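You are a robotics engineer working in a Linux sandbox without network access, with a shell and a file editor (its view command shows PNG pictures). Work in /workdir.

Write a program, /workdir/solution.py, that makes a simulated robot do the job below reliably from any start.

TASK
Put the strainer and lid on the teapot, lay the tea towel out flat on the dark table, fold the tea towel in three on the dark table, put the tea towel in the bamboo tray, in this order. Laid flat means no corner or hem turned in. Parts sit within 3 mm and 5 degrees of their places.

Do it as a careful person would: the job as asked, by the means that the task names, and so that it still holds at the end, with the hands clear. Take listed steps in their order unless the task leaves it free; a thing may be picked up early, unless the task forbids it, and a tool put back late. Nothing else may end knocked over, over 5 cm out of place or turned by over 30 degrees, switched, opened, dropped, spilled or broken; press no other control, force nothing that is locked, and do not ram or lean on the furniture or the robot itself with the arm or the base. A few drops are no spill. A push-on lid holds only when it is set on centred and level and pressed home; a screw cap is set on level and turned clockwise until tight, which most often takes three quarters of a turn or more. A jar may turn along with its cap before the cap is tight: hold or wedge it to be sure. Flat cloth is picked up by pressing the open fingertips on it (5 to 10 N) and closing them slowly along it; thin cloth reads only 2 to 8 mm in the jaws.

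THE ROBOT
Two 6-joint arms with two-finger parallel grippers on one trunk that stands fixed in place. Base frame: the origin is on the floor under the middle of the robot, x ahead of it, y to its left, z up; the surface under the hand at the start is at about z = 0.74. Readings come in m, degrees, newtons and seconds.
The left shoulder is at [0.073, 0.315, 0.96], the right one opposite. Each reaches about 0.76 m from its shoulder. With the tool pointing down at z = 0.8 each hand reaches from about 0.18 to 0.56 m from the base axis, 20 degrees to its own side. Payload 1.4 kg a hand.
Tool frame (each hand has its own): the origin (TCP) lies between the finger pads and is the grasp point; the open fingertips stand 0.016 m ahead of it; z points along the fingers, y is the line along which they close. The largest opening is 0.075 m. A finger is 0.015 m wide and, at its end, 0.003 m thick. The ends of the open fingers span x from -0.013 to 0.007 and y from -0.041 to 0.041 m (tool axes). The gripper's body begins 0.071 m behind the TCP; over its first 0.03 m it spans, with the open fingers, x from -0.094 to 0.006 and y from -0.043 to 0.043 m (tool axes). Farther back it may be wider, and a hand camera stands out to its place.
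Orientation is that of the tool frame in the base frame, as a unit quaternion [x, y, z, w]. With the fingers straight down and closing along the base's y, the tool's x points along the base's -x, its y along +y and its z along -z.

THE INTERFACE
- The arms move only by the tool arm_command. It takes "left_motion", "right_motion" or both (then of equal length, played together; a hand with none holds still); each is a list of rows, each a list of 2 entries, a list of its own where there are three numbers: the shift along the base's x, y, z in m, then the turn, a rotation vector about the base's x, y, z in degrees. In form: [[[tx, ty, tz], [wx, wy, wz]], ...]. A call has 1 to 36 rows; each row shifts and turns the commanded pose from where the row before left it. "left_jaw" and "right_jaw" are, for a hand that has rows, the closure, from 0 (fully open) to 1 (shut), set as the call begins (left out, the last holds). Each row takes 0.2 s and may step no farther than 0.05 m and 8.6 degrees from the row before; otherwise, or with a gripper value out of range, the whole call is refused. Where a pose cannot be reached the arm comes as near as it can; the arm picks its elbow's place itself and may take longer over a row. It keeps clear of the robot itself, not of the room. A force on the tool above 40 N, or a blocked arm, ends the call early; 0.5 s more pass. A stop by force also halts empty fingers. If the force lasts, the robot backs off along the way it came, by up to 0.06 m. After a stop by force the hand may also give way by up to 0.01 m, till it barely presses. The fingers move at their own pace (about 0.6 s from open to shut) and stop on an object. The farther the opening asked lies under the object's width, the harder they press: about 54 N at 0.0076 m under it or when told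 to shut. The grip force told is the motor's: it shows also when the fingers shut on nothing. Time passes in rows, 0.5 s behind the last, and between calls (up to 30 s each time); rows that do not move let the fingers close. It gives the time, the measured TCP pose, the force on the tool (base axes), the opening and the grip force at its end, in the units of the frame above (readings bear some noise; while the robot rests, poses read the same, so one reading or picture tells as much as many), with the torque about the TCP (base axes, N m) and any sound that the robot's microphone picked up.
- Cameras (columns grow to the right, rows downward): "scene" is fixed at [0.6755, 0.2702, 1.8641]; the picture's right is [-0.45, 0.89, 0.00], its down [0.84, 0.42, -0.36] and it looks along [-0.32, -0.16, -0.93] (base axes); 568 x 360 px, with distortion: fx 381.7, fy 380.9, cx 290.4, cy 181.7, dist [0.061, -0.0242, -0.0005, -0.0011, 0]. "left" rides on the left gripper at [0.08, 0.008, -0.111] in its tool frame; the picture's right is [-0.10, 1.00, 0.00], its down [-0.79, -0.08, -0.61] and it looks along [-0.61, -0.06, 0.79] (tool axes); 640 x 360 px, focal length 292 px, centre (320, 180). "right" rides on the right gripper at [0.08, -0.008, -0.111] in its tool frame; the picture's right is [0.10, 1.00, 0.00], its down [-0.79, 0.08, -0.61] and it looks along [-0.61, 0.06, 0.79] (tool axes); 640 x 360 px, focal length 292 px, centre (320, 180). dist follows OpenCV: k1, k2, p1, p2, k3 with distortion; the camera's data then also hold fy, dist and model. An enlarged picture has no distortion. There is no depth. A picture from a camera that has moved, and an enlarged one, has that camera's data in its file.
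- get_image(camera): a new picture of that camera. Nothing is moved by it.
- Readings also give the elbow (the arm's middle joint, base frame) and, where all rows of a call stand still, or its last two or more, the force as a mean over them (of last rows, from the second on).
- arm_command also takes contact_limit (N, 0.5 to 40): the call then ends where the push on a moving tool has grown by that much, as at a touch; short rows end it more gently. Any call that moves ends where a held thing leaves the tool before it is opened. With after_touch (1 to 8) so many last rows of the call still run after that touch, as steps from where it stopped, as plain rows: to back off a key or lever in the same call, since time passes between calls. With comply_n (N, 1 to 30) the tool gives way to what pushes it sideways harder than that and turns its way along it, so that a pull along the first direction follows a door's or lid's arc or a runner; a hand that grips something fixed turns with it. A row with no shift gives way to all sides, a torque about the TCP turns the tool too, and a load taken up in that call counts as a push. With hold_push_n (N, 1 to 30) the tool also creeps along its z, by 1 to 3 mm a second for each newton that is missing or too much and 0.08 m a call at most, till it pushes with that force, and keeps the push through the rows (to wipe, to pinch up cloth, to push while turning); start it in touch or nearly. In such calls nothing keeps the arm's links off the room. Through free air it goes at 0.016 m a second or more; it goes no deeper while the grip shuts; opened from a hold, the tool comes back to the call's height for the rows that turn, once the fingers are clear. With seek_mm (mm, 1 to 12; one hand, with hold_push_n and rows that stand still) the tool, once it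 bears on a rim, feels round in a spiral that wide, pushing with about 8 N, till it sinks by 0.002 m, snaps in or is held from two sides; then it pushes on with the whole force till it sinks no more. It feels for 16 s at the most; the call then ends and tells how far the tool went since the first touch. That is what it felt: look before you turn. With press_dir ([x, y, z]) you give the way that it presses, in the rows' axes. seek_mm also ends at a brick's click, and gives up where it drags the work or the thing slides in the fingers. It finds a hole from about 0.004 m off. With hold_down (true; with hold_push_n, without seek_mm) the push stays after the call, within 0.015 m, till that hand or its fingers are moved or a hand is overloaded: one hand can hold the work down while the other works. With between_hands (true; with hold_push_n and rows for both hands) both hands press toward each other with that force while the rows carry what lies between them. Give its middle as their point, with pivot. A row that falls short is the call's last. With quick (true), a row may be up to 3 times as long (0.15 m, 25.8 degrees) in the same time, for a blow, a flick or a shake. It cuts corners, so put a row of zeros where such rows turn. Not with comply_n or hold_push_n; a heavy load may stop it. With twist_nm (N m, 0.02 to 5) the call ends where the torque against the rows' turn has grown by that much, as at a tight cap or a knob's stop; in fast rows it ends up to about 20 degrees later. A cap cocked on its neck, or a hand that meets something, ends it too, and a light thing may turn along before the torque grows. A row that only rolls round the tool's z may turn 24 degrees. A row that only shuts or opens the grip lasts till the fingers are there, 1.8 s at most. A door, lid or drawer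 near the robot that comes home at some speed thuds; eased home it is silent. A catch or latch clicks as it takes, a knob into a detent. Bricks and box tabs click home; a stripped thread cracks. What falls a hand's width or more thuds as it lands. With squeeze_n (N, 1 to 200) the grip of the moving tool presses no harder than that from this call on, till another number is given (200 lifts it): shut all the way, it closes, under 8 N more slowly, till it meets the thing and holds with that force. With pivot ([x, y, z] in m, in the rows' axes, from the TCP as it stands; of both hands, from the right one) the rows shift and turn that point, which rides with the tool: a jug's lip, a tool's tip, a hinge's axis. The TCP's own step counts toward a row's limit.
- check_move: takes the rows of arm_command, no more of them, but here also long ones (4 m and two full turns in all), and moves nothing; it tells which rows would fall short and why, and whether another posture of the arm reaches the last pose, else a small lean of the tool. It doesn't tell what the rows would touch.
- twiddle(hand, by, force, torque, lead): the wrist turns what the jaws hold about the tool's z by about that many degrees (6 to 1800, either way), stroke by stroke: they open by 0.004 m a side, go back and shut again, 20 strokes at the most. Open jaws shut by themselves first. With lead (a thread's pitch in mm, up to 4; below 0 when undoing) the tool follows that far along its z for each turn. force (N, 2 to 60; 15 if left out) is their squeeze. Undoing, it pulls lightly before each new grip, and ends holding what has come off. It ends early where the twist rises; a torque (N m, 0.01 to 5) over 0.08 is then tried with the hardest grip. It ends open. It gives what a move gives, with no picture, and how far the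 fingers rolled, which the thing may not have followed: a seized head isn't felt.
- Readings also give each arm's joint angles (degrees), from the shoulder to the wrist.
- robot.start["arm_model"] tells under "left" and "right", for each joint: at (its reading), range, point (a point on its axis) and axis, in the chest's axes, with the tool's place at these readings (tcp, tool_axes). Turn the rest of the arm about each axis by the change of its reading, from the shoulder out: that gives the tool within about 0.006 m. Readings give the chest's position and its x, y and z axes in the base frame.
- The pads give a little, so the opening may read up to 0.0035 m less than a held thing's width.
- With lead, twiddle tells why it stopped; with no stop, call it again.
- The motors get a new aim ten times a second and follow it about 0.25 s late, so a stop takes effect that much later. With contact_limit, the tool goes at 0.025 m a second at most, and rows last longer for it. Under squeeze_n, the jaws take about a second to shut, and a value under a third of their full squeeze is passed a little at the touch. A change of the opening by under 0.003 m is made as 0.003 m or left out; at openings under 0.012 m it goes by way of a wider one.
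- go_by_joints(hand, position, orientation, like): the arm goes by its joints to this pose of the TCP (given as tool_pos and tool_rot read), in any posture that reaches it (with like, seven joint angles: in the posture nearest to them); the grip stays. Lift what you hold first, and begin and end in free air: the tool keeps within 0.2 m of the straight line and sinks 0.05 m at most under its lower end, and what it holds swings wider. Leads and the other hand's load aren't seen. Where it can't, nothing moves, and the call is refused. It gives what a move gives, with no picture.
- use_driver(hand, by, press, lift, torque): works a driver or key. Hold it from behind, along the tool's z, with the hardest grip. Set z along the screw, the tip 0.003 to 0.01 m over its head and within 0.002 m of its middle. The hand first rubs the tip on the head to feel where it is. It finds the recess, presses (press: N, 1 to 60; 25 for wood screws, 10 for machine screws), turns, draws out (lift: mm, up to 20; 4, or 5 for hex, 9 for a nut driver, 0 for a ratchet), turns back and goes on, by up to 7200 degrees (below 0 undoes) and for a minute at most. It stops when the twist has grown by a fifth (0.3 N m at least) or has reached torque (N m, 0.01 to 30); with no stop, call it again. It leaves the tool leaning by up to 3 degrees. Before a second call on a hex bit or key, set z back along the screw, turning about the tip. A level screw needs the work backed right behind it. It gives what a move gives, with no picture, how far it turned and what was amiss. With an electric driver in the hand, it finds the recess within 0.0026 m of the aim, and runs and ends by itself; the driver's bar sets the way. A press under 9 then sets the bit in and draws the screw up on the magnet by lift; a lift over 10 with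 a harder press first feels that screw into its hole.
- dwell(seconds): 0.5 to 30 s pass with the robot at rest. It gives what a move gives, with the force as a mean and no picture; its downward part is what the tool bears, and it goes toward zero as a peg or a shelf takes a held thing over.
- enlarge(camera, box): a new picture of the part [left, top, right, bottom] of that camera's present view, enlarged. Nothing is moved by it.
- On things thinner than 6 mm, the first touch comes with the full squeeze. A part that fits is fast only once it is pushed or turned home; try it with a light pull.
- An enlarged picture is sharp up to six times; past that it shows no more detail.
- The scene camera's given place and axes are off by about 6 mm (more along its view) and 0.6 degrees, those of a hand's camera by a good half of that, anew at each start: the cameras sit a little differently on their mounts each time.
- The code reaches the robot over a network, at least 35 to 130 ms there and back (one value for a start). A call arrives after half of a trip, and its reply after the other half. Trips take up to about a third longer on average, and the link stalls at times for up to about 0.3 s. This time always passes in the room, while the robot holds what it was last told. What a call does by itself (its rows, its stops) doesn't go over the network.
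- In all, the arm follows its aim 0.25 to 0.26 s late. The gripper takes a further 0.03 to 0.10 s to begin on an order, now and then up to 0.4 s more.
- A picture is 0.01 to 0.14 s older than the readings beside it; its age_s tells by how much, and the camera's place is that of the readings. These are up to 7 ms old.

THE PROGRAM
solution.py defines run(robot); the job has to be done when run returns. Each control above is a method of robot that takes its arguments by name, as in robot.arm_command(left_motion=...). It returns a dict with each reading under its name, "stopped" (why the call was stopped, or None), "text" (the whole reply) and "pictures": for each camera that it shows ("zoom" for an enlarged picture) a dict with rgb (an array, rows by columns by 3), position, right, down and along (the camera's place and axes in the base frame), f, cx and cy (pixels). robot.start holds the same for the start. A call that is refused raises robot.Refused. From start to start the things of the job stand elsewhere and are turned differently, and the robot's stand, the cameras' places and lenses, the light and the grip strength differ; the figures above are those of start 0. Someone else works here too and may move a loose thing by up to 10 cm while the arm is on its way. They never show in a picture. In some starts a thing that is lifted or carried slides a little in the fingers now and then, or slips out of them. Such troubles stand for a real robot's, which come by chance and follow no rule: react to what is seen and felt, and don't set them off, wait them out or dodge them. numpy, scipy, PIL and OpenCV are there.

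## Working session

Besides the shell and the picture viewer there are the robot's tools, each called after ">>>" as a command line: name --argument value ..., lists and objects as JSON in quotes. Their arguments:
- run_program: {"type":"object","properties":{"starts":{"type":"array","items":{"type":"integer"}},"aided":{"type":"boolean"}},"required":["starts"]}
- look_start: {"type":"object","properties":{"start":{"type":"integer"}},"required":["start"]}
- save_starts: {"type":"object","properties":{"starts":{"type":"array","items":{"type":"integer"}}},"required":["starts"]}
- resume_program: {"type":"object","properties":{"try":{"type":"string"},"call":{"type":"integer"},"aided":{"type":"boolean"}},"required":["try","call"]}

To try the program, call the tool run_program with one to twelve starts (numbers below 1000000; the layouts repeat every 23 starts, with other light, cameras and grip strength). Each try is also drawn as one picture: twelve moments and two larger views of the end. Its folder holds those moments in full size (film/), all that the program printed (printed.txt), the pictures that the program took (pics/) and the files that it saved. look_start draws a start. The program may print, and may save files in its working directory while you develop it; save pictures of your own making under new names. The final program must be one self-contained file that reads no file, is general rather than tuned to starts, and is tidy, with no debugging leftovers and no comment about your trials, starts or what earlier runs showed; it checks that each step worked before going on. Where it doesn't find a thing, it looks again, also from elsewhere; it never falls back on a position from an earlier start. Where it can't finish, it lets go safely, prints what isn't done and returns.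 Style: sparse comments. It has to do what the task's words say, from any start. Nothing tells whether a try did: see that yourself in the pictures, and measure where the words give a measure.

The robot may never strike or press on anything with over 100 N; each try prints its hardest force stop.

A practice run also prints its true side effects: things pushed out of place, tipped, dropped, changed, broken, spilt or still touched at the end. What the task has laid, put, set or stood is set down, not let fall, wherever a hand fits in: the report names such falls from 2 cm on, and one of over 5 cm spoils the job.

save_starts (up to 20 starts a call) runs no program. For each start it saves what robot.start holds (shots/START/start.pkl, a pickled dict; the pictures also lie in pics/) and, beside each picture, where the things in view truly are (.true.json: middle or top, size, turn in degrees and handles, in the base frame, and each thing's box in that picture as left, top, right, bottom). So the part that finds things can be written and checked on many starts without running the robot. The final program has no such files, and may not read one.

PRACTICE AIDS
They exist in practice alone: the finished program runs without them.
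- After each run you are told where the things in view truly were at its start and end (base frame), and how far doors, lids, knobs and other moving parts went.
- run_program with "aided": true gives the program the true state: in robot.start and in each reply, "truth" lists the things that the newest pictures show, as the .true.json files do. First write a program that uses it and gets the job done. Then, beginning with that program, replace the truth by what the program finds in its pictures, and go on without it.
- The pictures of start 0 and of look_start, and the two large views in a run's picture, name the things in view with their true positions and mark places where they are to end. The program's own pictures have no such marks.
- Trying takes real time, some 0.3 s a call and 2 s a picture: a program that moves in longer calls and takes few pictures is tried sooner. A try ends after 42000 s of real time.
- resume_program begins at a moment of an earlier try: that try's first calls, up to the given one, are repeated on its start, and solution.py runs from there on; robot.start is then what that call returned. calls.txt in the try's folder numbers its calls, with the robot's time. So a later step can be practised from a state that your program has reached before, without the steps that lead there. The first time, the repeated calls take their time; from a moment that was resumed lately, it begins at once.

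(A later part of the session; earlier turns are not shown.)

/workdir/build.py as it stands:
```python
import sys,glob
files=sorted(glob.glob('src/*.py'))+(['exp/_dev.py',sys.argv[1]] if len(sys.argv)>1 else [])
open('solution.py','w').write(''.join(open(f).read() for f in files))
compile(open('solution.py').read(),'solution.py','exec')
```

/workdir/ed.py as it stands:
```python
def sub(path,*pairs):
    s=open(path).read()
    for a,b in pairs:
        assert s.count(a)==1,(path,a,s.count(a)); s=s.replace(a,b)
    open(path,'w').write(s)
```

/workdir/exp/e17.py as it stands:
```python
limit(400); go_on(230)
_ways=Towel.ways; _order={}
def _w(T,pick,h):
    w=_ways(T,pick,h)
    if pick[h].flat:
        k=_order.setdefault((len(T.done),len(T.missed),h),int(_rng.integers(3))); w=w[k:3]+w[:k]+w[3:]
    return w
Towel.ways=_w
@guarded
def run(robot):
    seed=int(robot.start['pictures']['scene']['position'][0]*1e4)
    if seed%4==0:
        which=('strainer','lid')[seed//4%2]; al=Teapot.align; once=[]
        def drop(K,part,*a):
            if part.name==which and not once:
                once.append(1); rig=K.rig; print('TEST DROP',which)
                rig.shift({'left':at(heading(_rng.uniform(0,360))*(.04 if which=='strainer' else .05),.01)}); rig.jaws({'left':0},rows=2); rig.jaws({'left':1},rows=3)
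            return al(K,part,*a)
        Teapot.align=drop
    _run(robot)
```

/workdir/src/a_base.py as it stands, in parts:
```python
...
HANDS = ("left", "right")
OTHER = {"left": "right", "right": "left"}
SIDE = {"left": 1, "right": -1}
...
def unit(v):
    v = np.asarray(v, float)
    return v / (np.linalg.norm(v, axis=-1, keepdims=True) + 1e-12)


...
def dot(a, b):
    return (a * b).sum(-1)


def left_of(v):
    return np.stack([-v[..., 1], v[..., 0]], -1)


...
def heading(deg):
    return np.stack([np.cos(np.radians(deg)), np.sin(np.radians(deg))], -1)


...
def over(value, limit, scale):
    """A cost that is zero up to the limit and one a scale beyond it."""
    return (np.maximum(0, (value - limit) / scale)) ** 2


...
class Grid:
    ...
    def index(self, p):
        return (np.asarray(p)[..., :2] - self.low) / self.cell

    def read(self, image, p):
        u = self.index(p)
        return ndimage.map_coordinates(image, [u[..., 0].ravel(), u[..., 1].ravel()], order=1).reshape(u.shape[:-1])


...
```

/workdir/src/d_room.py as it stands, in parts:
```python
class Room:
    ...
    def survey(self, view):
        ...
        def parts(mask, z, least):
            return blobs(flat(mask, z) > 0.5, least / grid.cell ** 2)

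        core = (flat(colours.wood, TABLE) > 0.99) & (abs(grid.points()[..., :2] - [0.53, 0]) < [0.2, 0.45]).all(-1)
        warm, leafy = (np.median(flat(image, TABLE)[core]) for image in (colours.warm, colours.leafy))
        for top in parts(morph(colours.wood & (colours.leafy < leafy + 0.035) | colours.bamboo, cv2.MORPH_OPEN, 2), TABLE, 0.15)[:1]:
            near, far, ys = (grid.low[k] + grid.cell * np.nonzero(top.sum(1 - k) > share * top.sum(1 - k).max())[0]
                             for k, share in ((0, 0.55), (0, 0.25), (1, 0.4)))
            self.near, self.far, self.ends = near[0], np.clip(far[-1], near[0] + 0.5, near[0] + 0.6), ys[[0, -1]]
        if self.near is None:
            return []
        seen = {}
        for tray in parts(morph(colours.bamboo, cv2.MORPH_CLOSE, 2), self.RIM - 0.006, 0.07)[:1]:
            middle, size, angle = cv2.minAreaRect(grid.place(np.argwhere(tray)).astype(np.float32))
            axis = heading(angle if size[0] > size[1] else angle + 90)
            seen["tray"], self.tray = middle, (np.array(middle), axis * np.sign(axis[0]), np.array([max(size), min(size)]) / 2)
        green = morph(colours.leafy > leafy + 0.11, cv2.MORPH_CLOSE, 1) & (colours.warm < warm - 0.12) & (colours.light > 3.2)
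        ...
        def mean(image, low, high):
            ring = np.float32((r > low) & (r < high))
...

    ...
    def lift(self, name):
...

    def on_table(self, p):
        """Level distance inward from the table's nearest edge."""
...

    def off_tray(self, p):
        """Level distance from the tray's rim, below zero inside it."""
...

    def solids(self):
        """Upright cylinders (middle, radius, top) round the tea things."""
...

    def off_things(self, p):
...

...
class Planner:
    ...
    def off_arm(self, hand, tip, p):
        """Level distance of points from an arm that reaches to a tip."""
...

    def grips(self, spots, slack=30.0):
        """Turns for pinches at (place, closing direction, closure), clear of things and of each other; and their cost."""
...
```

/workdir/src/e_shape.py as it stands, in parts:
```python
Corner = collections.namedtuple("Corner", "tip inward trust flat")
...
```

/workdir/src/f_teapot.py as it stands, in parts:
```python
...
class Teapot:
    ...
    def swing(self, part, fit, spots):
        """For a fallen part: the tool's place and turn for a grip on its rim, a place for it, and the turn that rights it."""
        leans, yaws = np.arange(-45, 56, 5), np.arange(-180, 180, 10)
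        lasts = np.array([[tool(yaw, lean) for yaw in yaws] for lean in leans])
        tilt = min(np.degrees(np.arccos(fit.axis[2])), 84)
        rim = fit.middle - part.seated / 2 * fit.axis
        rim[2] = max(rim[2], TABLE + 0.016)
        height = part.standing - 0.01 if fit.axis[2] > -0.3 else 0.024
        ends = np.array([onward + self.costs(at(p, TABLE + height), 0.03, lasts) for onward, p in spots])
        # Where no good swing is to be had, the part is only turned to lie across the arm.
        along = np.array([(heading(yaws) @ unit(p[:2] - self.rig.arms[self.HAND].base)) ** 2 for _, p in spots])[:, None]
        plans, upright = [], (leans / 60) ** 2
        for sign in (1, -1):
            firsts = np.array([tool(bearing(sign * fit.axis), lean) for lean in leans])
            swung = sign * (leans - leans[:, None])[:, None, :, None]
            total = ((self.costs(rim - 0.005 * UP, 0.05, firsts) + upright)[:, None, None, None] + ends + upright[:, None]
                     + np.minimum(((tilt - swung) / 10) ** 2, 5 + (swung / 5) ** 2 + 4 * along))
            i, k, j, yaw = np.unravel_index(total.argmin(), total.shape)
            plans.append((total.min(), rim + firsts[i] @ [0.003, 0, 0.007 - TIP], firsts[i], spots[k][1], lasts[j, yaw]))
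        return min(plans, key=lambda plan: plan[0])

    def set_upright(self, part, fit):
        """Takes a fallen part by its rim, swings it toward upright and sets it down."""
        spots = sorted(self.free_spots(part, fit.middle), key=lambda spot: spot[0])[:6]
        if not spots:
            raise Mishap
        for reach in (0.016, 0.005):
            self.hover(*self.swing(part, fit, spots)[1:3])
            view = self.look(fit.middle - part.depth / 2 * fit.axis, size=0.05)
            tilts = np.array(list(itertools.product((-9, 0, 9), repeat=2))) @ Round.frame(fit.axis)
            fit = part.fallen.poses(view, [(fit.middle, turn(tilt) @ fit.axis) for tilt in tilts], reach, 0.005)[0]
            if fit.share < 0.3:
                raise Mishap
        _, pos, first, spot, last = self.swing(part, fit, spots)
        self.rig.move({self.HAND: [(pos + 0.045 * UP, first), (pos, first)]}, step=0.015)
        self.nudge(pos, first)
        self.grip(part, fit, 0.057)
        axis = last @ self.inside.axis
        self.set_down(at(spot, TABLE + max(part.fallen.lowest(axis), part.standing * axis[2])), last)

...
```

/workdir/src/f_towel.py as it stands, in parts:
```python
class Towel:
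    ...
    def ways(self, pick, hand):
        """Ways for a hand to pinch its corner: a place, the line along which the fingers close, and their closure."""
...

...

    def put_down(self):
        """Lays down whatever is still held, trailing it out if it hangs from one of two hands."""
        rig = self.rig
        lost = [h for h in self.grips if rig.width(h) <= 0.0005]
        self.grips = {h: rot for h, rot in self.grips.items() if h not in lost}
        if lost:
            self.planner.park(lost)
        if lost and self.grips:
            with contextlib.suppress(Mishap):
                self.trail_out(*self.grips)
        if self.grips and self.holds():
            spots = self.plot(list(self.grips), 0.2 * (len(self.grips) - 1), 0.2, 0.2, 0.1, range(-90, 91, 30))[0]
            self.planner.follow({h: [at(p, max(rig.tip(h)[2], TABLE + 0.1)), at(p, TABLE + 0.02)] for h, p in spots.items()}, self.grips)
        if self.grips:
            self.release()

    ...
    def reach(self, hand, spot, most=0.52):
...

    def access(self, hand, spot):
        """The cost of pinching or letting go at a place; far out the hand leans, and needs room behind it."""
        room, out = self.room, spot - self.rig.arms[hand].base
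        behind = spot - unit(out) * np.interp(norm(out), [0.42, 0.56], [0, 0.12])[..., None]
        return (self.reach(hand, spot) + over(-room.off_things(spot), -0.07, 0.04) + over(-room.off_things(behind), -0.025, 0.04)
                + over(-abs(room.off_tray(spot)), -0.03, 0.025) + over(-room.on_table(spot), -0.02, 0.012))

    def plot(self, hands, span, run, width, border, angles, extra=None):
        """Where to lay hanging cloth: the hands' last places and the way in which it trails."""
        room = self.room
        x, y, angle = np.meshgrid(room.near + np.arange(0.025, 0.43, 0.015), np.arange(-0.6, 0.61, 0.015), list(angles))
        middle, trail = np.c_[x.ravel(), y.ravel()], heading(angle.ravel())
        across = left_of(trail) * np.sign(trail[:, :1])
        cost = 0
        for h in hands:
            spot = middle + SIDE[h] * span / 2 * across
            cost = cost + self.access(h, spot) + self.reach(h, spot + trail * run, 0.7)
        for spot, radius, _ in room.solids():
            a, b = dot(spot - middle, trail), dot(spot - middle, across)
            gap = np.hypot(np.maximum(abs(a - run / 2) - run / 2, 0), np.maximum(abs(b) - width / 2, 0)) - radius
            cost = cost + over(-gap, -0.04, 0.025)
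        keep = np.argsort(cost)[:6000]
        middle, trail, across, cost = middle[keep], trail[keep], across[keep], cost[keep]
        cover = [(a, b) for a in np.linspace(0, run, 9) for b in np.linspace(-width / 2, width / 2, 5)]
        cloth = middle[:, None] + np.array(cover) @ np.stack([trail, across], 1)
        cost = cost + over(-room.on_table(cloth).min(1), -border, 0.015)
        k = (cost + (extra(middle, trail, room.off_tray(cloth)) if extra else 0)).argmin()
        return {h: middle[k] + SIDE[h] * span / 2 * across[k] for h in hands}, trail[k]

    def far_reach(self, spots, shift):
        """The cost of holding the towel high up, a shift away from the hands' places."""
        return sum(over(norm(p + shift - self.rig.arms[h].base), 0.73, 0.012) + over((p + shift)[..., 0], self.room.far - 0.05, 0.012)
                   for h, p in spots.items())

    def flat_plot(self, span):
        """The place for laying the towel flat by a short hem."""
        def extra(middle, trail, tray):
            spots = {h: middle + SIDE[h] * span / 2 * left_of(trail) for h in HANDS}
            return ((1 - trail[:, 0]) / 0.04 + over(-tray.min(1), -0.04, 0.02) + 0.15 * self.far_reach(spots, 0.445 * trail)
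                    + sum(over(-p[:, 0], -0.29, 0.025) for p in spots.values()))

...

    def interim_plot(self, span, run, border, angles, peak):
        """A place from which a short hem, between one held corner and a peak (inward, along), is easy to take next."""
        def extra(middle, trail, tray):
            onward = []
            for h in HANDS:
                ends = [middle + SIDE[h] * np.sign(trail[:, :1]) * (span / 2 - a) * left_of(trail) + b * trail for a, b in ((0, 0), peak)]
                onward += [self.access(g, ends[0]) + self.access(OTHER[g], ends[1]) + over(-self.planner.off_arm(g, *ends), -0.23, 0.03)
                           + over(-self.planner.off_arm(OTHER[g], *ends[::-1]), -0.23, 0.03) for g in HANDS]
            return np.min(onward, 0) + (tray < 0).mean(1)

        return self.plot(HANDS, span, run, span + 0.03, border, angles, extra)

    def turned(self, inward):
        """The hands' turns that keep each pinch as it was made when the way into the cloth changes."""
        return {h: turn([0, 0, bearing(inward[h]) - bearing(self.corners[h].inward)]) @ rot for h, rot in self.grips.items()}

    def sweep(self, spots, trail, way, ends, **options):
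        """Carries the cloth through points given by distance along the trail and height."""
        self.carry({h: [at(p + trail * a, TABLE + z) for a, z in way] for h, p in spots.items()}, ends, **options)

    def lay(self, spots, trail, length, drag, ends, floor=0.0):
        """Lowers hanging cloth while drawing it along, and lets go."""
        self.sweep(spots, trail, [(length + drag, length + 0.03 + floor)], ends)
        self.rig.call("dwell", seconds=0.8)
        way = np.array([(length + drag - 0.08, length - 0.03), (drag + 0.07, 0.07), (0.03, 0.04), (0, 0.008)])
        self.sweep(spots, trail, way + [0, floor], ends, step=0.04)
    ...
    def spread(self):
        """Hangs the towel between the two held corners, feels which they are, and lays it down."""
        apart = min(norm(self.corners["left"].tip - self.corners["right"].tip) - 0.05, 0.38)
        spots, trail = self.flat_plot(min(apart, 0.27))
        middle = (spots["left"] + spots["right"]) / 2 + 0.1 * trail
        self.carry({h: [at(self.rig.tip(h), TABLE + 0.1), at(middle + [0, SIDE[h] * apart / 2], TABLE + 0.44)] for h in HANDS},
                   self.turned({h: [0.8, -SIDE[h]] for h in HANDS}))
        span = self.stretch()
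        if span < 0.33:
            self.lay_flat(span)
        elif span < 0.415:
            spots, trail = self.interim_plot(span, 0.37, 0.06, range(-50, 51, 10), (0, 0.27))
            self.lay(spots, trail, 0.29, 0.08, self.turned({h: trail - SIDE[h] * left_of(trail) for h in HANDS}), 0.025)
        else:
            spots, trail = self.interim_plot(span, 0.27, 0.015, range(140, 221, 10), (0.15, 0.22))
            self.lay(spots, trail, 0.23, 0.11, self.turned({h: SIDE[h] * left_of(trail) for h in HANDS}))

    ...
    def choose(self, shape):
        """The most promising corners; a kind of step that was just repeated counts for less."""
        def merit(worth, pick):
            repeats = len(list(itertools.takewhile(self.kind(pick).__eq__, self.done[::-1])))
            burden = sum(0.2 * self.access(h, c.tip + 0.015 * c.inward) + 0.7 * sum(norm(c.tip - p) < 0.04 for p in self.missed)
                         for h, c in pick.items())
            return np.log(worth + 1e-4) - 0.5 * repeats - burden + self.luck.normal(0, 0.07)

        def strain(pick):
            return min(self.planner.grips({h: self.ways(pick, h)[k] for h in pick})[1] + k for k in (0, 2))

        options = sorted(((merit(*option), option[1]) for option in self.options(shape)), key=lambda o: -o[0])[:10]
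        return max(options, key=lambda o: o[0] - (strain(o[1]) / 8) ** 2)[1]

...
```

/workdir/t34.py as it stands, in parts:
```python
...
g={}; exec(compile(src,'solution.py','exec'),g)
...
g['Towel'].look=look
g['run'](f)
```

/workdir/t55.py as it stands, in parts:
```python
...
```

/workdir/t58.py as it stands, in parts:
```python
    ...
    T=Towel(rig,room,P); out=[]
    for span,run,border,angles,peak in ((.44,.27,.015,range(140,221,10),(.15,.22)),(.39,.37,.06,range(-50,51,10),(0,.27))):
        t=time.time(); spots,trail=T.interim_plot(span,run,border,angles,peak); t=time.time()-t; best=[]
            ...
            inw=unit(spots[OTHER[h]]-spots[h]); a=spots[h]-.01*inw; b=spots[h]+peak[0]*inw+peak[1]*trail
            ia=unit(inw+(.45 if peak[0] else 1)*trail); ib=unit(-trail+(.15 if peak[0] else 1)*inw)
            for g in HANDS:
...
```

View /workdir/tmp/m.png

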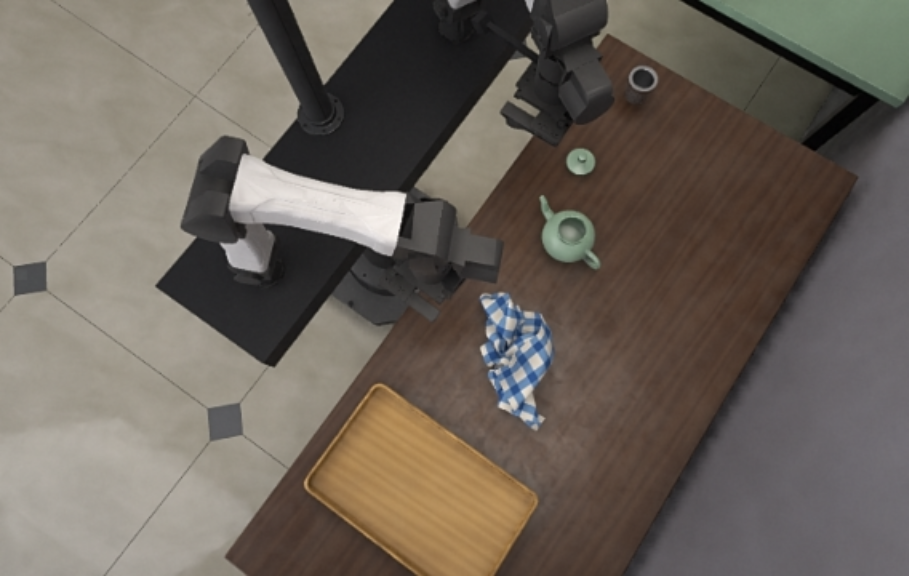

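```bash
cd /workdir; python3 - <<'EOF'
from ed import sub
sub('src/f_towel.py',
("over(-room.off_things(behind), -0.025, 0.04)","over(-room.off_things(behind), -0.05, 0.022)"),
("def plot(self, hands, span, run, width, border, angles, extra=None):","def plot(self, hands, span, run, width, border, angles, extra=None, taper=0.0):"),
("cover = [(a, b) for a in np.linspace(0, run, 9) for b in np.linspace(-width / 2, width / 2, 5)]","cover = [(a * run, b * (width - 2 * a * taper)) for a in np.linspace(0, 1, 9) for b in np.linspace(-0.5, 0.5, 5)]"),
("return self.plot(HANDS, span, run, span + 0.03, border, angles, extra)","return self.plot(HANDS, span, run, span + 0.03, border, angles, extra, peak[0])"),
("self.interim_plot(span, 0.27, 0.015,","self.interim_plot(span, 0.26, 0.015,"))
EOF
sed -i 's/(.44,.27,.015/(.44,.26,.015/' t58.py; python3 t58.py | cut -c1-170
```

```text
0 | near 0.20 | pot | [0.41 0.51] | [0.54 0.36][ 0.54 -0.08] 180 next=(0.8, 0.2) 0.1s | [ 0.27 -0.09][ 0.4  -0.45] 20 next=(1.4, 0.4) 0.1s
1 | near 0.24 | pot | [0.64 0.13] | [0.54 0.06][ 0.54 -0.38] 180 next=(2.0, 0.2) 0.1s | [ 0.29 -0.1 ][ 0.43 -0.47] 20 next=(2.6, 1.2) 0.1s
2 | near 0.24 | pot | [0.48 0.33] | [0.52 0.17][ 0.6  -0.26] -170 next=(0.5, 0.1) 0.1s | [ 0.28 -0.07][ 0.42 -0.44] 20 next=(1.2, 0.6) 0.1s
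3 | near 0.19 | pot | [0.52 0.14] | [ 0.53 -0.02][ 0.53 -0.46] 180 next=(4.0, 0.9) 0.1s | [ 0.26 -0.08][ 0.33 -0.46] 10 next=(4.8, 1.0) 0.1s
4 | near 0.19 | pot | [0.63 0.16] | [0.53 0.04][ 0.53 -0.4 ] 180 next=(1.7, 0.3) 0.1s | [ 0.26 -0.07][ 0.39 -0.44] 20 next=(1.7, 0.3) 0.1s
5 | near 0.21 | pot | [0.46 0.32] | [0.55 0.1 ][ 0.55 -0.34] 180 next=(0.8, 0.2) 0.1s | [ 0.27 -0.07][ 0.41 -0.44] 20 next=(1.4, 0.4) 0.1s
6 | near 0.19 | pot | [0.55 0.25] | [0.53 0.07][ 0.53 -0.37] 180 next=(1.1, 0.2) 0.1s | [ 0.26 -0.08][ 0.33 -0.46] 10 next=(2.3, 1.0) 0.1s
7 | near 0.29 | pot | [0.58 0.32] | [0.53 0.17][ 0.61 -0.26] -170 next=(0.8, 0.1) 0.1s | [ 0.34 -0.06][ 0.47 -0.42] 20 next=(2.8, 1.8) 0.1s
8 | near 0.30 | pot | [0.55 0.22] | [0.54 0.07][ 0.62 -0.37] -170 next=(2.0, 0.2) 0.1s | [ 0.35 -0.06][ 0.48 -0.42] 20 next=(24.5, 2.2) 0.1s
9 | near 0.24 | pot | [0.56 0.34] | [0.53 0.16][ 0.61 -0.28] -170 next=(0.4, 0.1) 0.1s | [ 0.29 -0.07][ 0.42 -0.44] 20 next=(1.3, 0.7) 0.1s
10 | near 0.19 | pot | [0.45 0.3 ] | [0.52 0.16][ 0.6  -0.28] -170 next=(0.5, 0.1) 0.1s | [ 0.27 -0.08][ 0.34 -0.46] 10 next=(2.5, 1.3) 0.1s
11 | near 0.23 | pot | [0.39 0.26] | [0.53 0.17][ 0.61 -0.26] -170 next=(0.4, 0.1) 0.1s | [ 0.28 -0.09][ 0.41 -0.45] 20 next=(1.2, 0.6) 0.1s
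12 | near 0.31 | pot | [0.5 0.4] | [0.63 0.28][ 0.55 -0.16] 170 next=(0.4, 0.2) 0.1s | [ 0.36 -0.03][ 0.49 -0.39] 20 next=(3.3, 2.0) 0.1s
13 | near 0.25 | pot | [0.59 0.3 ] | [0.53 0.14][ 0.61 -0.29] -170 next=(0.4, 0.1) 0.1s | [ 0.29 -0.09][ 0.43 -0.45] 20 next=(1.6, 1.0) 0.1s
14 | near 0.24 | pot | [0.56 0.23] | [0.54 0.07][ 0.54 -0.37] 180 next=(1.8, 0.2) 0.1s | [ 0.29 -0.07][ 0.42 -0.44] 20 next=(2.0, 0.6) 0.1s
15 | near 0.25 | pot | [0.61 0.08] | [0.53 0.39][ 0.53 -0.05] 180 next=(0.6, 0.2) 0.1s | [ 0.29 -0.16][ 0.43 -0.53] 20 next=(6.2, 2.9) 0.1s
16 | near 0.20 | pot | [0.53 0.31] | [0.52 0.17][ 0.6  -0.26] -170 next=(0.8, 0.1) 0.1s | [ 0.27 -0.07][ 0.4  -0.44] 20 next=(1.2, 0.3) 0.1s
17 | near 0.28 | pot | [0.53 0.21] | [0.53 0.05][ 0.61 -0.38] -170 next=(1.8, 0.2) 0.1s | [ 0.32 -0.06][ 0.46 -0.42] 20 next=(8.2, 1.4) 0.1s
18 | near 0.30 | pot | [0.6  0.45] | [0.62 0.29][ 0.55 -0.14] 170 next=(0.4, 0.2) 0.1s | [ 0.35 -0.04][ 0.49 -0.41] 20 next=(3.1, 2.1) 0.1s
19 | near 0.19 | pot | [0.41 0.45] | [0.6  0.26][ 0.53 -0.17] 170 next=(0.4, 0.1) 0.1s | [ 0.26 -0.09][ 0.33 -0.48] 10 next=(2.3, 1.3) 0.1s
20 | near 0.20 | pot | [0.39 0.03] | [ 0.52 -0.12][ 0.52 -0.56] 180 next=(19.9, 4.0) 0.1s | [ 0.26 -0.18][ 0.33 -0.57] 10 next=(30.1, 4.6) 0.1s
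21 | near 0.30 | pot | [0.47 0.1 ] | [ 0.5  -0.05][ 0.65 -0.46] -160 next=(3.0, 0.7) 0.1s | [ 0.34 -0.15][ 0.48 -0.51] 20 next=(72.0, 5.0) 0.1s
22 | near 0.28 | pot | [0.56 0.29] | [0.53 0.17][ 0.6  -0.26] -170 next=(0.8, 0.1) 0.1s | [ 0.33 -0.06][ 0.47 -0.42] 20 next=(2.7, 1.6) 0.1s
```

```bash
cd /workdir; python3 - <<'EOF'
from ed import sub
s=open('src/f_towel.py').read()
def cut(s,a,b,new):
    i=s.index(a); j=s.index(b,i)
    return s[:i]+new+s[j:]
s=cut(s,'    def plot(self','    def far_reach','''    def strain(self, pick):
        """The cost of the hands' turns for a pick, in the easier of two ways."""
        return min(self.planner.grips({h: self.ways(pick, h)[k] for h in pick})[1] + k for k in (0, 2))

    def plots(self, hands, span, run, width, border, angles, extra=None, taper=0.0):
        """Places to lay hanging cloth, the best first: the cost, the hands' last places and the way in which it trails."""
        room = self.room
        x, y, angle = np.meshgrid(room.near + np.arange(0.025, 0.43, 0.015), np.arange(-0.6, 0.61, 0.015), list(angles))
        middle, trail = np.c_[x.ravel(), y.ravel()], heading(angle.ravel())
        across = left_of(trail) * np.sign(trail[:, :1])
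        spots = {h: middle + SIDE[h] * span / 2 * across for h in hands}
        cost = sum(self.access(h, p) + self.reach(h, p + trail * run, 0.7) for h, p in spots.items())
        for spot, radius, _ in room.solids():
            a, b = dot(spot - middle, trail), dot(spot - middle, across)
            gap = np.hypot(np.maximum(abs(a - run / 2) - run / 2, 0), np.maximum(abs(b) - width / 2, 0)) - radius
            cost = cost + over(-gap, -0.04, 0.025)
        keep = np.argsort(cost)[:8000]
        spots, trail = {h: p[keep] for h, p in spots.items()}, trail[keep]
        cover = [(a * run, b * (width - 2 * a * taper)) for a in np.linspace(0, 1, 9) for b in np.linspace(-0.5, 0.5, 5)]
        cloth = middle[keep, None] + np.array(cover) @ np.stack([trail, across[keep]], 1)
        cost = cost[keep] + over(-room.on_table(cloth).min(1), -border, 0.015) + (extra(spots, trail, room.off_tray(cloth)) if extra else 0)
        return ((cost[k], {h: p[k] for h, p in spots.items()}, trail[k]) for k in np.argsort(cost))

    def plot(self, *terms):
        return next(self.plots(*terms))[1:]

''')
s=cut(s,'        def extra(middle, trail, tray):\n            spots = {h: middle','            return ((1 - trail','        def extra(spots, trail, tray):\n')
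s=cut(s,'    def interim_plot','    def turned','''    def interim_plot(self, span, run, border, angles, peak):
        """A place from which a short hem, between one held corner and a peak (inward, along), is easy to take next."""
        def picks(spots, trail):
            for h, taker in itertools.product(HANDS, HANDS):
                inward = unit(spots[OTHER[h]] - spots[h])
                hem = peak[0] * inward + peak[1] * trail
                square = unit(peak[1] * inward - peak[0] * trail)
                yield {taker: Corner(spots[h], unit(unit(hem) + square), 1, not peak[0]),
                       OTHER[taker]: Corner(spots[h] + hem, unit(square - unit(hem)), 1, True)}

        def burden(pick):
            return sum(self.access(h, c.tip) + over(-self.planner.off_arm(h, c.tip, pick[OTHER[h]].tip), -0.23, 0.03)
                       for h, c in pick.items())

        def extra(spots, trail, tray):
            return np.min([burden(pick) for pick in picks(spots, trail)], 0) + (tray < 0).mean(1)

        best = (np.inf,)
        for cost, spots, trail in itertools.islice(self.plots(HANDS, span, run, span + 0.03, border, angles, extra, peak[0]), 0, 240, 8):
            if cost + 2 > best[0]:
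                break
            best = min(best, (cost + self.strain(min(picks(spots, trail), key=burden)), spots, trail), key=lambda plot: plot[0])
        return best[1:]

''')
s=cut(s,'        def strain(pick):','        options = sorted','')
s=s.replace("(strain(o[1]) / 8)","(self.strain(o[1]) / 8)").replace("range(140, 221, 10)","range(130, 241, 10)")
s=s.replace('''        def extra(middle, trail, tray):
            return self.access(OTHER[hand], middle + trail * 0.47) + self.reach(hand, middle + trail * 0.5, 0.62) + 0.5 * (tray < 0).mean(1)''','''        def extra(spots, trail, tray):
            tail = spots[hand] + trail * 0.48
            return self.access(OTHER[hand], tail) + self.reach(hand, tail, 0.61) + 0.5 * (tray < 0).mean(1)''')
open('src/f_towel.py','w').write(s)
EOF
sed -i 's/range(140,221,10)/range(130,241,10)/; s/(.45 if peak\[0\] else 1)/(.2 if peak[0] else 1)/; s/(.15 if peak\[0\] else 1)/(.2 if peak[0] else 1)/' t58.py; python3 t58.py | cut -c1-170
```

```text
0 | near 0.20 | pot | [0.41 0.51] | [0.54 0.36][ 0.54 -0.08] 180 next=(0.5, 0.2) 0.2s | [ 0.27 -0.09][ 0.4  -0.45] 20 next=(1.4, 0.4) 0.1s
1 | near 0.24 | pot | [0.64 0.13] | [0.54 0.06][ 0.54 -0.38] 180 next=(1.2, 0.3) 0.2s | [ 0.29 -0.1 ][ 0.43 -0.47] 20 next=(2.6, 1.2) 0.2s
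2 | near 0.24 | pot | [0.48 0.33] | [0.52 0.17][ 0.6  -0.26] -170 next=(0.4, 0.1) 0.2s | [ 0.28 -0.07][ 0.42 -0.44] 20 next=(1.2, 0.6) 0.2s
3 | near 0.19 | pot | [0.52 0.14] | [ 0.52 -0.03][ 0.52 -0.47] 180 next=(3.4, 0.9) 0.2s | [ 0.26 -0.08][ 0.33 -0.46] 10 next=(4.8, 1.0) 0.2s
4 | near 0.19 | pot | [0.63 0.16] | [0.53 0.04][ 0.53 -0.4 ] 180 next=(1.2, 0.3) 0.2s | [ 0.26 -0.07][ 0.39 -0.44] 20 next=(1.7, 0.3) 0.2s
5 | near 0.21 | pot | [0.46 0.32] | [0.55 0.1 ][ 0.55 -0.34] 180 next=(0.6, 0.2) 0.2s | [ 0.27 -0.07][ 0.41 -0.44] 20 next=(1.4, 0.4) 0.2s
6 | near 0.19 | pot | [0.55 0.25] | [0.53 0.07][ 0.53 -0.37] 180 next=(0.9, 0.2) 0.2s | [ 0.26 -0.08][ 0.33 -0.46] 10 next=(2.3, 1.0) 0.2s
7 | near 0.29 | pot | [0.58 0.32] | [0.53 0.17][ 0.61 -0.26] -170 next=(0.5, 0.1) 0.2s | [ 0.34 -0.06][ 0.47 -0.42] 20 next=(2.8, 1.8) 0.2s
8 | near 0.30 | pot | [0.55 0.22] | [0.54 0.07][ 0.62 -0.37] -170 next=(2.2, 0.2) 0.2s | [ 0.33 -0.03][ 0.53 -0.36] 30 next=(3.8, 0.9) 0.6s
9 | near 0.24 | pot | [0.56 0.34] | [0.53 0.16][ 0.61 -0.28] -170 next=(0.5, 0.1) 0.1s | [ 0.29 -0.07][ 0.42 -0.44] 20 next=(1.3, 0.7) 0.1s
10 | near 0.19 | pot | [0.45 0.3 ] | [0.52 0.16][ 0.6  -0.28] -170 next=(0.5, 0.1) 0.2s | [ 0.26 -0.06][ 0.32 -0.45] 10 next=(2.1, 0.8) 0.2s
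11 | near 0.23 | pot | [0.39 0.26] | [0.53 0.17][ 0.61 -0.26] -170 next=(0.5, 0.1) 0.2s | [ 0.28 -0.09][ 0.41 -0.45] 20 next=(1.2, 0.6) 0.2s
12 | near 0.31 | pot | [0.5 0.4] | [0.63 0.28][ 0.55 -0.16] 170 next=(0.4, 0.2) 0.2s | [ 0.36 -0.03][ 0.49 -0.39] 20 next=(3.3, 2.0) 0.2s
13 | near 0.25 | pot | [0.59 0.3 ] | [0.53 0.14][ 0.61 -0.29] -170 next=(0.5, 0.1) 0.1s | [ 0.29 -0.09][ 0.43 -0.45] 20 next=(1.6, 1.0) 0.1s
14 | near 0.24 | pot | [0.56 0.23] | [0.54 0.07][ 0.54 -0.37] 180 next=(1.6, 0.2) 0.1s | [ 0.29 -0.07][ 0.42 -0.44] 20 next=(2.0, 0.6) 0.1s
15 | near 0.25 | pot | [0.61 0.08] | [0.53 0.39][ 0.53 -0.05] 180 next=(0.5, 0.2) 0.1s | [ 0.29 -0.16][ 0.43 -0.53] 20 next=(6.2, 2.9) 0.2s
16 | near 0.20 | pot | [0.53 0.31] | [0.52 0.17][ 0.6  -0.26] -170 next=(0.5, 0.1) 0.1s | [ 0.27 -0.07][ 0.4  -0.44] 20 next=(1.2, 0.3) 0.1s
17 | near 0.28 | pot | [0.53 0.21] | [0.53 0.05][ 0.61 -0.38] -170 next=(1.8, 0.2) 0.1s | [ 0.31 -0.13][ 0.5  -0.47] 30 next=(1.0, 1.0) 0.3s
18 | near 0.30 | pot | [0.6  0.45] | [0.62 0.29][ 0.55 -0.14] 170 next=(0.4, 0.2) 0.2s | [0.35 0.  ][ 0.49 -0.36] 20 next=(2.6, 1.4) 0.2s
19 | near 0.19 | pot | [0.41 0.45] | [0.6  0.26][ 0.53 -0.17] 170 next=(0.4, 0.1) 0.1s | [ 0.26 -0.09][ 0.33 -0.48] 10 next=(2.3, 1.3) 0.1s
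20 | near 0.20 | pot | [0.39 0.03] | [ 0.36 -0.1 ][ 0.74 -0.32] -120 next=(0.8, 0.2) 0.2s | [ 0.28 -0.11][ 0.34 -0.49] 10 next=(8.9, 8.6) 1.1s
21 | near 0.30 | pot | [0.47 0.1 ] | [ 0.5  -0.05][ 0.65 -0.46] -160 next=(2.5, 0.8) 0.2s | [ 0.32 -0.24][ 0.57 -0.54] 40 next=(2.7, 2.0) 0.8s
22 | near 0.28 | pot | [0.56 0.29] | [0.53 0.17][ 0.6  -0.26] -170 next=(0.5, 0.1) 0.2s | [ 0.33 -0.06][ 0.47 -0.42] 20 next=(2.7, 1.6) 0.2s
```

```bash
cd /workdir; python3 - <<'EOF'
from ed import sub
sub('src/f_towel.py',('''        return (self.reach(hand, spot) + over(-room.off_things(spot), -0.07, 0.04) + over(-room.off_things(behind), -0.05, 0.022)
                + over(''','''        crowding = over(-room.off_things(spot), -0.07, 0.04) + np.minimum(over(-room.off_things(behind), -0.05, 0.022), 1.5)
        return (self.reach(hand, spot) + crowding
                + over('''),("range(130, 241, 10)","range(140, 221, 10)"),("0, 240, 8)","0, 160, 4)"))
EOF
sed -i 's/range(130,241,10)/range(140,221,10)/' t58.py; python3 t58.py | cut -c1-170 | egrep "^(1|3|8|15|17|20|21) "; python3 t40.py 0 | cut -c1-100 | egrep "^(1|3|6|11|15|20|21) "
```

```text
1 | near 0.24 | pot | [0.64 0.13] | [0.54 0.06][ 0.54 -0.38] 180 next=(1.2, 0.3) 0.1s | [ 0.29 -0.1 ][ 0.43 -0.47] 20 next=(2.6, 1.2) 0.2s
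3 | near 0.19 | pot | [0.52 0.14] | [ 0.52 -0.03][ 0.52 -0.47] 180 next=(3.4, 0.9) 0.2s | [ 0.26 -0.12][ 0.33 -0.51] 10 next=(3.4, 2.1) 0.2s
8 | near 0.30 | pot | [0.55 0.22] | [0.54 0.07][ 0.62 -0.37] -170 next=(2.2, 0.2) 0.1s | [ 0.33 -0.12][ 0.53 -0.45] 30 next=(4.1, 1.3) 0.7s
15 | near 0.25 | pot | [0.61 0.08] | [0.53 0.39][ 0.53 -0.05] 180 next=(0.5, 0.2) 0.1s | [ 0.29 -0.16][ 0.43 -0.53] 20 next=(6.2, 2.9) 0.4s
17 | near 0.28 | pot | [0.53 0.21] | [0.53 0.05][ 0.61 -0.38] -170 next=(1.8, 0.2) 0.2s | [ 0.31 -0.13][ 0.5  -0.47] 30 next=(1.0, 1.0) 0.5s
20 | near 0.20 | pot | [0.39 0.03] | [ 0.55 -0.06][ 0.55 -0.5 ] 180 next=(3.0, 4.2) 0.3s | [ 0.26 -0.11][ 0.33 -0.49] 10 next=(4.9, 3.2) 0.5s
21 | near 0.30 | pot | [0.47 0.1 ] | [ 0.5  -0.05][ 0.65 -0.46] -160 next=(2.5, 0.8) 0.2s | [ 0.33 -0.23][ 0.58 -0.52] 40 next=(6.7, 2.3) 1.7s
1 near 0.244 spots [0.289 0.003] [ 0.309 -0.273] 4 far [0.75 0.03 1.17] [ 0.9 -0.4  0.3] in [-0.3 -0
3 near 0.192 spots [0.277 0.033] [ 0.277 -0.243] 0 far [0.69 0.03 1.17] [ 1.  -0.3 -0. ] in [ 0.  -0
6 near 0.194 spots [0.279 0.093] [ 0.279 -0.183] 0 far [0.7  0.09 1.17] [ 1.  -0.2 -0. ] in [ 0.1 -0
11 near 0.230 spots [0.3   0.153] [ 0.3   -0.123] 0 far [0.76 0.15 1.17] [ 1.  -0.1  0.1] in [ 0.  -
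15 near 0.246 spots [ 0.286 -0.057] [ 0.286 -0.333] 0 far [ 0.71 -0.06  1.17] [ 0.8 -0.5  0.3] in [-
20 near 0.196 spots [ 0.281 -0.057] [ 0.281 -0.333] 0 far [ 0.71 -0.06  1.17] [ 0.9 -0.4  0.3] in [-
21 near 0.296 spots [ 0.326 -0.012] [ 0.346 -0.288] 4 far [0.74 0.02 1.17] [ 0.8 -0.4  0.3] in [-0.3
```

```bash
cd /workdir; sed -i 's/np.clip(far\[-1\], near\[0\] + 0.5, near\[0\] + 0.6)/np.clip(far[-1], near[0] + 0.575, near[0] + 0.6)/' src/d_room.py; python3 build.py exp/e17.py; python3 t34.py 20 2>&1 | cut -c1-150 | egrep -A6 "Error|!!" | egrep "Error|!!|line" | head; python3 t34.py 19 x 2>&1 | cut -c1-150 | egrep "Error|!!|stow|fold|Stopped|Done"; FALL=1 python3 t34.py 19 2>&1 | cut -c1-170 | egrep -v "find|SHUT" | head -24;  python3 t34.py 19 2>&1 | cut -c1-170 | egrep -v "find|SHUT" | sed -n 7,13p
cat > /tmp/put.py <<'EOF'
import sys; sys.argv=['x','0']
src=open('t34.py').read().replace("g['run'](f)","")
exec(src)
n=[0]
def holds(T):
    n[0]+=1; return n[0]%5!=0 or T.rig.__dict__.setdefault('lost',1)==0
g['Teapot'].place=lambda s,p:s.room.lift(p.name)
g['Towel'].holds=holds; w=g['Rig'].width
g['Rig'].width=lambda s,h:0 if h=='left' and sys._getframe(1).f_code.co_name=='put_down' else w(s,h)
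g['run'](f)
EOF
PYTHONPATH=. python3 /tmp/put.py 2>&1 | cut -c1-130 | egrep -v "SHUT" | head -30
```

```text
   !! right 14 [ 0.552 -0.172  0.876] [ 0.16  0.06 -0.98] margin 0.3
   !! right 18 [ 0.641 -0.107  0.873] [ 0.59 -0.16 -0.79] margin 0.4
   !! right 17 [ 0.628 -0.171  0.873] [ 0.26  0.56 -0.79] margin 1.1
   !! right 1 [ 0.371 -0.417  1.193] [ 0.62  0.05 -0.79] margin 1.4
   !! right 11 [ 0.549 -0.429  0.876] [ 0.17 -0.02 -0.98] margin 1.6
IndexError: pop from empty list
   fold -> None t 29.80000000000001
    VARIANT stow 2
   stow -> None t 52.60000000000003
   !! left 4 [0.171 0.642 0.986] [-0. -0. -1.] margin 1.5
   !! right 4 [ 0.171 -0.643  0.986] [-0. -0. -1.] margin 1.4
Done: the teapot is closed and the folded tea towel lies in the tray.
   survey -> None t 13.2
     {} [0.4107 0.4494]
   locate -> Fit(share=1, middle=array([0.2355, 0.3919, 0.7698]), axis=array([-0.9093, -0.4049,  0.0958])) t 13.2
   swing -> (np.float64(5.2), array([-0.08, -0.04, -1.  ]), array([0.3 , 0.39, 0.8 ]), array([ 0.03, -0.08, -1.  ])) t 13.2
   swing -> (np.float64(5.2), array([-0.08, -0.04, -1.  ]), array([0.3 , 0.39, 0.8 ]), array([ 0.03, -0.08, -1.  ])) t 15.399999999999999
   swing -> (np.float64(5.2), array([-0.08, -0.04, -1.  ]), array([0.3 , 0.39, 0.8 ]), array([ 0.03, -0.08, -1.  ])) t 16.2
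   set_down -> None t 27.200000000000014
   set_upright -> None t 27.200000000000014
   survey -> None t 29.600000000000016
     {} [0.4107 0.4494]
   locate -> Fit(share=1, middle=array([0.2506, 0.4257, 0.7698]), axis=array([-0.3076,  0.9467,  0.0958])) t 29.600000000000016
   swing -> (np.float64(5.5), array([-0.08,  0.25, -0.97]), array([0.25, 0.37, 0.8 ]), array([-0.09,  0.24, -0.97])) t 29.600000000000016
   swing -> (np.float64(6.4), array([-0.1 ,  0.63, -0.77]), array([0.25, 0.37, 0.8 ]), array([-0.22,  0.6 , -0.77])) t 33.600000000000016
   swing -> (np.float64(6.5), array([-0.09,  0.64, -0.77]), array([0.25, 0.37, 0.8 ]), array([-0.22,  0.6 , -0.77])) t 35.000000000000014
   set_down -> None t 45.00000000000002
   set_upright -> None t 45.00000000000002
   !! left 19 [0.171 0.642 0.986] [ 0.  0. -1.] margin 1.5
   !! right 19 [ 0.171 -0.643  0.986] [-0.  0. -1.] margin 1.5
   survey -> None t 49.40000000000002
     {} [0.4107 0.4494]
   locate -> Fit(share=1, middle=array([0.2339, 0.4072, 0.7698]), axis=array([-0.9736,  0.207 ,  0.0958])) t 49.40000000000002
   swing -> (np.float64(5.3), array([-0.17,  0.04, -0.98]), array([0.28, 0.36, 0.8 ]), array([-0.06,  0.16, -0.98])) t 49.40000000000002
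   swing -> (np.float64(5.3), array([-0.16,  0.06, -0.98]), array([0.28, 0.36, 0.8 ]), array([-0.06,  0.16, -0.98])) t 52.40000000000002
   swing -> (np.float64(5.3), array([-0.17,  0.03, -0.98]), array([0.28, 0.36, 0.8 ]), array([-0.06,  0.16, -0.98])) t 53.40000000000002
   !! left 3 [0.205 0.286 0.779] [-0.5  -0.   -0.87] margin -4.3
   !! left 3 [0.205 0.286 0.779] [-0.5  -0.   -0.87] margin -4.3
   take -> None t 27.600000000000005
   !! left 3 [0.205 0.286 0.829] [-0.5  -0.   -0.87] margin -4.3
   set_down -> None t 34.20000000000001
   move_aside -> Fit(share=1, middle=array([0.2593, 0.2863, 0.7515]), axis=array([0., 0., 1.])) t 34.20000000000001
   put_on -> (Fit(share=1, middle=array([0.2593, 0.2863, 0.7515]), axis=array([0., 0., 1.])), inf) t 34.20000000000001
Traceback (most recent call last):
  File "/tmp/put.py", line 3, in <module>
    exec(src)
    ~~~~^^^^^
  File "<string>", line 2, in <module>
  File "/workdir/t12.py", line 2, in <module>
    from dev import *
  File "/workdir/dev.py", line 3, in <module>
    exec(compile(open(_p).read(),_p,'exec'))
    ~~~~^^^^^^^^^^^^^^^^^^^^^^^^^^^^^^^^^^^^
  File "/workdir/src/a_base.py", line 7, in <module>
    import cv2
ModuleNotFoundError: No module named 'cv2'
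```

```bash
cd /workdir; python3 - <<'EOF'
from ed import sub
sub('src/f_teapot.py',('''        # Where no good swing is to be had, the part is only turned to lie across the arm.
        along = np.array([(heading(yaws) @ unit(p[:2] - self.rig.arms[self.HAND].base)) ** 2 for _, p in spots])[:, None]
''','''        # Where no good swing is to be had, the part is only moved to lie across the arm, at an easy distance.
        outs = np.array([p[:2] for _, p in spots]) - self.rig.arms[self.HAND].base
        awkward = 4 * (unit(outs) @ heading(yaws).T) ** 2 + over(abs(outs[:, :1] - 0.33), 0.03, 0.06)
'''),("5 + (swung / 5) ** 2 + 4 * along))","6 + (swung / 5) ** 2 + awkward[:, None]))"),("key=lambda spot: spot[0])[:6]","key=lambda spot: spot[0])[:12]"))
EOF
python3 build.py exp/e17.py; FALL=1 python3 t34.py 19 2>&1 | cut -c1-170 | egrep "swing|locate|Error" | head -12;  PYTHONPATH=.:$PYTHONPATH python3 /tmp/put.py 2>&1 | cut -c1-130 | egrep -v "SHUT" | head -24
```

```text
   locate -> Fit(share=1, middle=array([0.2707, 0.3805, 0.7698]), axis=array([ 0.4977, -0.862 ,  0.0958])) t 13.2
   swing -> (np.float64(1.2), array([-0.35,  0.61, -0.71]), array([0.33, 0.38, 0.8 ]), array([ 0.44,  0.37, -0.82])) t 13.2
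   swing -> (np.float64(1.2), array([-0.25,  0.66, -0.71]), array([0.33, 0.38, 0.8 ]), array([ 0.44,  0.37, -0.82])) t 17.0
   swing -> (np.float64(1.2), array([-0.36,  0.61, -0.71]), array([0.33, 0.38, 0.8 ]), array([ 0.44,  0.37, -0.82])) t 18.0
   locate -> Fit(share=1, middle=array([0.2339, 0.3969, 0.7698]), axis=array([-0.9736, -0.207 ,  0.0958])) t 32.20000000000001
   swing -> (np.float64(6.4), array([-0.17, -0.04, -0.98]), array([0.35, 0.28, 0.8 ]), array([-0.  ,  0.17, -0.98])) t 32.20000000000001
   swing -> (np.float64(6.4), array([-0.17, -0.01, -0.98]), array([0.35, 0.28, 0.8 ]), array([-0.  ,  0.17, -0.98])) t 34.20000000000001
   swing -> (np.float64(6.4), array([-0.17,  0.02, -0.98]), array([0.35, 0.28, 0.8 ]), array([-0.  ,  0.17, -0.98])) t 35.20000000000001
   locate -> Fit(share=1, middle=array([0.266 , 0.3784, 0.7698]), axis=array([ 0.3076, -0.9467,  0.0958])) t 51.40000000000002
   swing -> (np.float64(1.2), array([-0.22,  0.67, -0.71]), array([0.33, 0.38, 0.8 ]), array([ 0.32,  0.56, -0.77])) t 51.40000000000002
   swing -> (np.float64(1.2), array([-0.22,  0.67, -0.71]), array([0.33, 0.38, 0.8 ]), array([ 0.32,  0.56, -0.77])) t 56.00000000000002
   swing -> (np.float64(1.2), array([-0.33,  0.63, -0.71]), array([0.33, 0.38, 0.8 ]), array([ 0.32,  0.56, -0.77])) t 56.800000000000026
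LOOK 010_start9 0 0.023 [0.266 0.15 ] None False False cpu 3
   choose -> {'r': (array([0.38, 0.01]), 0.57, False)} t 13.999999999999998
   lay -> None t 33.20000000000001
   trail_out -> None t 33.20000000000001
LOOK 010_start9 2 0.05 [0.458 0.173] None False False cpu 5
   choose -> {'l': (array([0.35, 0.12]), 1.0, True), 'r': (array([ 0.4 , -0.34]), 0.8, False)} t 35.60000000000001
   stretch MISHAP t 46.60000000000002
   lay -> None t 58.40000000000003
   trail_out -> None t 58.40000000000003
   put_down -> None t 58.40000000000003
LOOK 010_start9 4 0.046 [0.427 0.23 ] None False False cpu 7
   choose -> {'l': (array([0.31, 0.12]), 0.29, False), 'r': (array([0.54, 0.01]), 1.0, True)} t 62.800000000000026
   stretch MISHAP t 75.39999999999999
   lay -> None t 87.39999999999995
   trail_out -> None t 87.39999999999995
   put_down -> None t 87.39999999999995
LOOK 010_start9 6 0.094 [0.435 0.265] None False False cpu 9
   choose -> {'l': (array([0.24, 0.15]), 0.8, False), 'r': (array([ 0.25, -0.11]), 1.0, True)} t 89.79999999999994
   stretch MISHAP t 99.79999999999991
   lay -> None t 111.59999999999987
   trail_out -> None t 111.59999999999987
   put_down -> None t 111.59999999999987
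LOOK 010_start9 8 0.1 [0.416 0.284] None False False cpu 11
   choose -> {'l': (array([0.25, 0.13]), 0.8, False), 'r': (array([ 0.66, -0.12]), 1.0, True)} t 115.59999999999987
```

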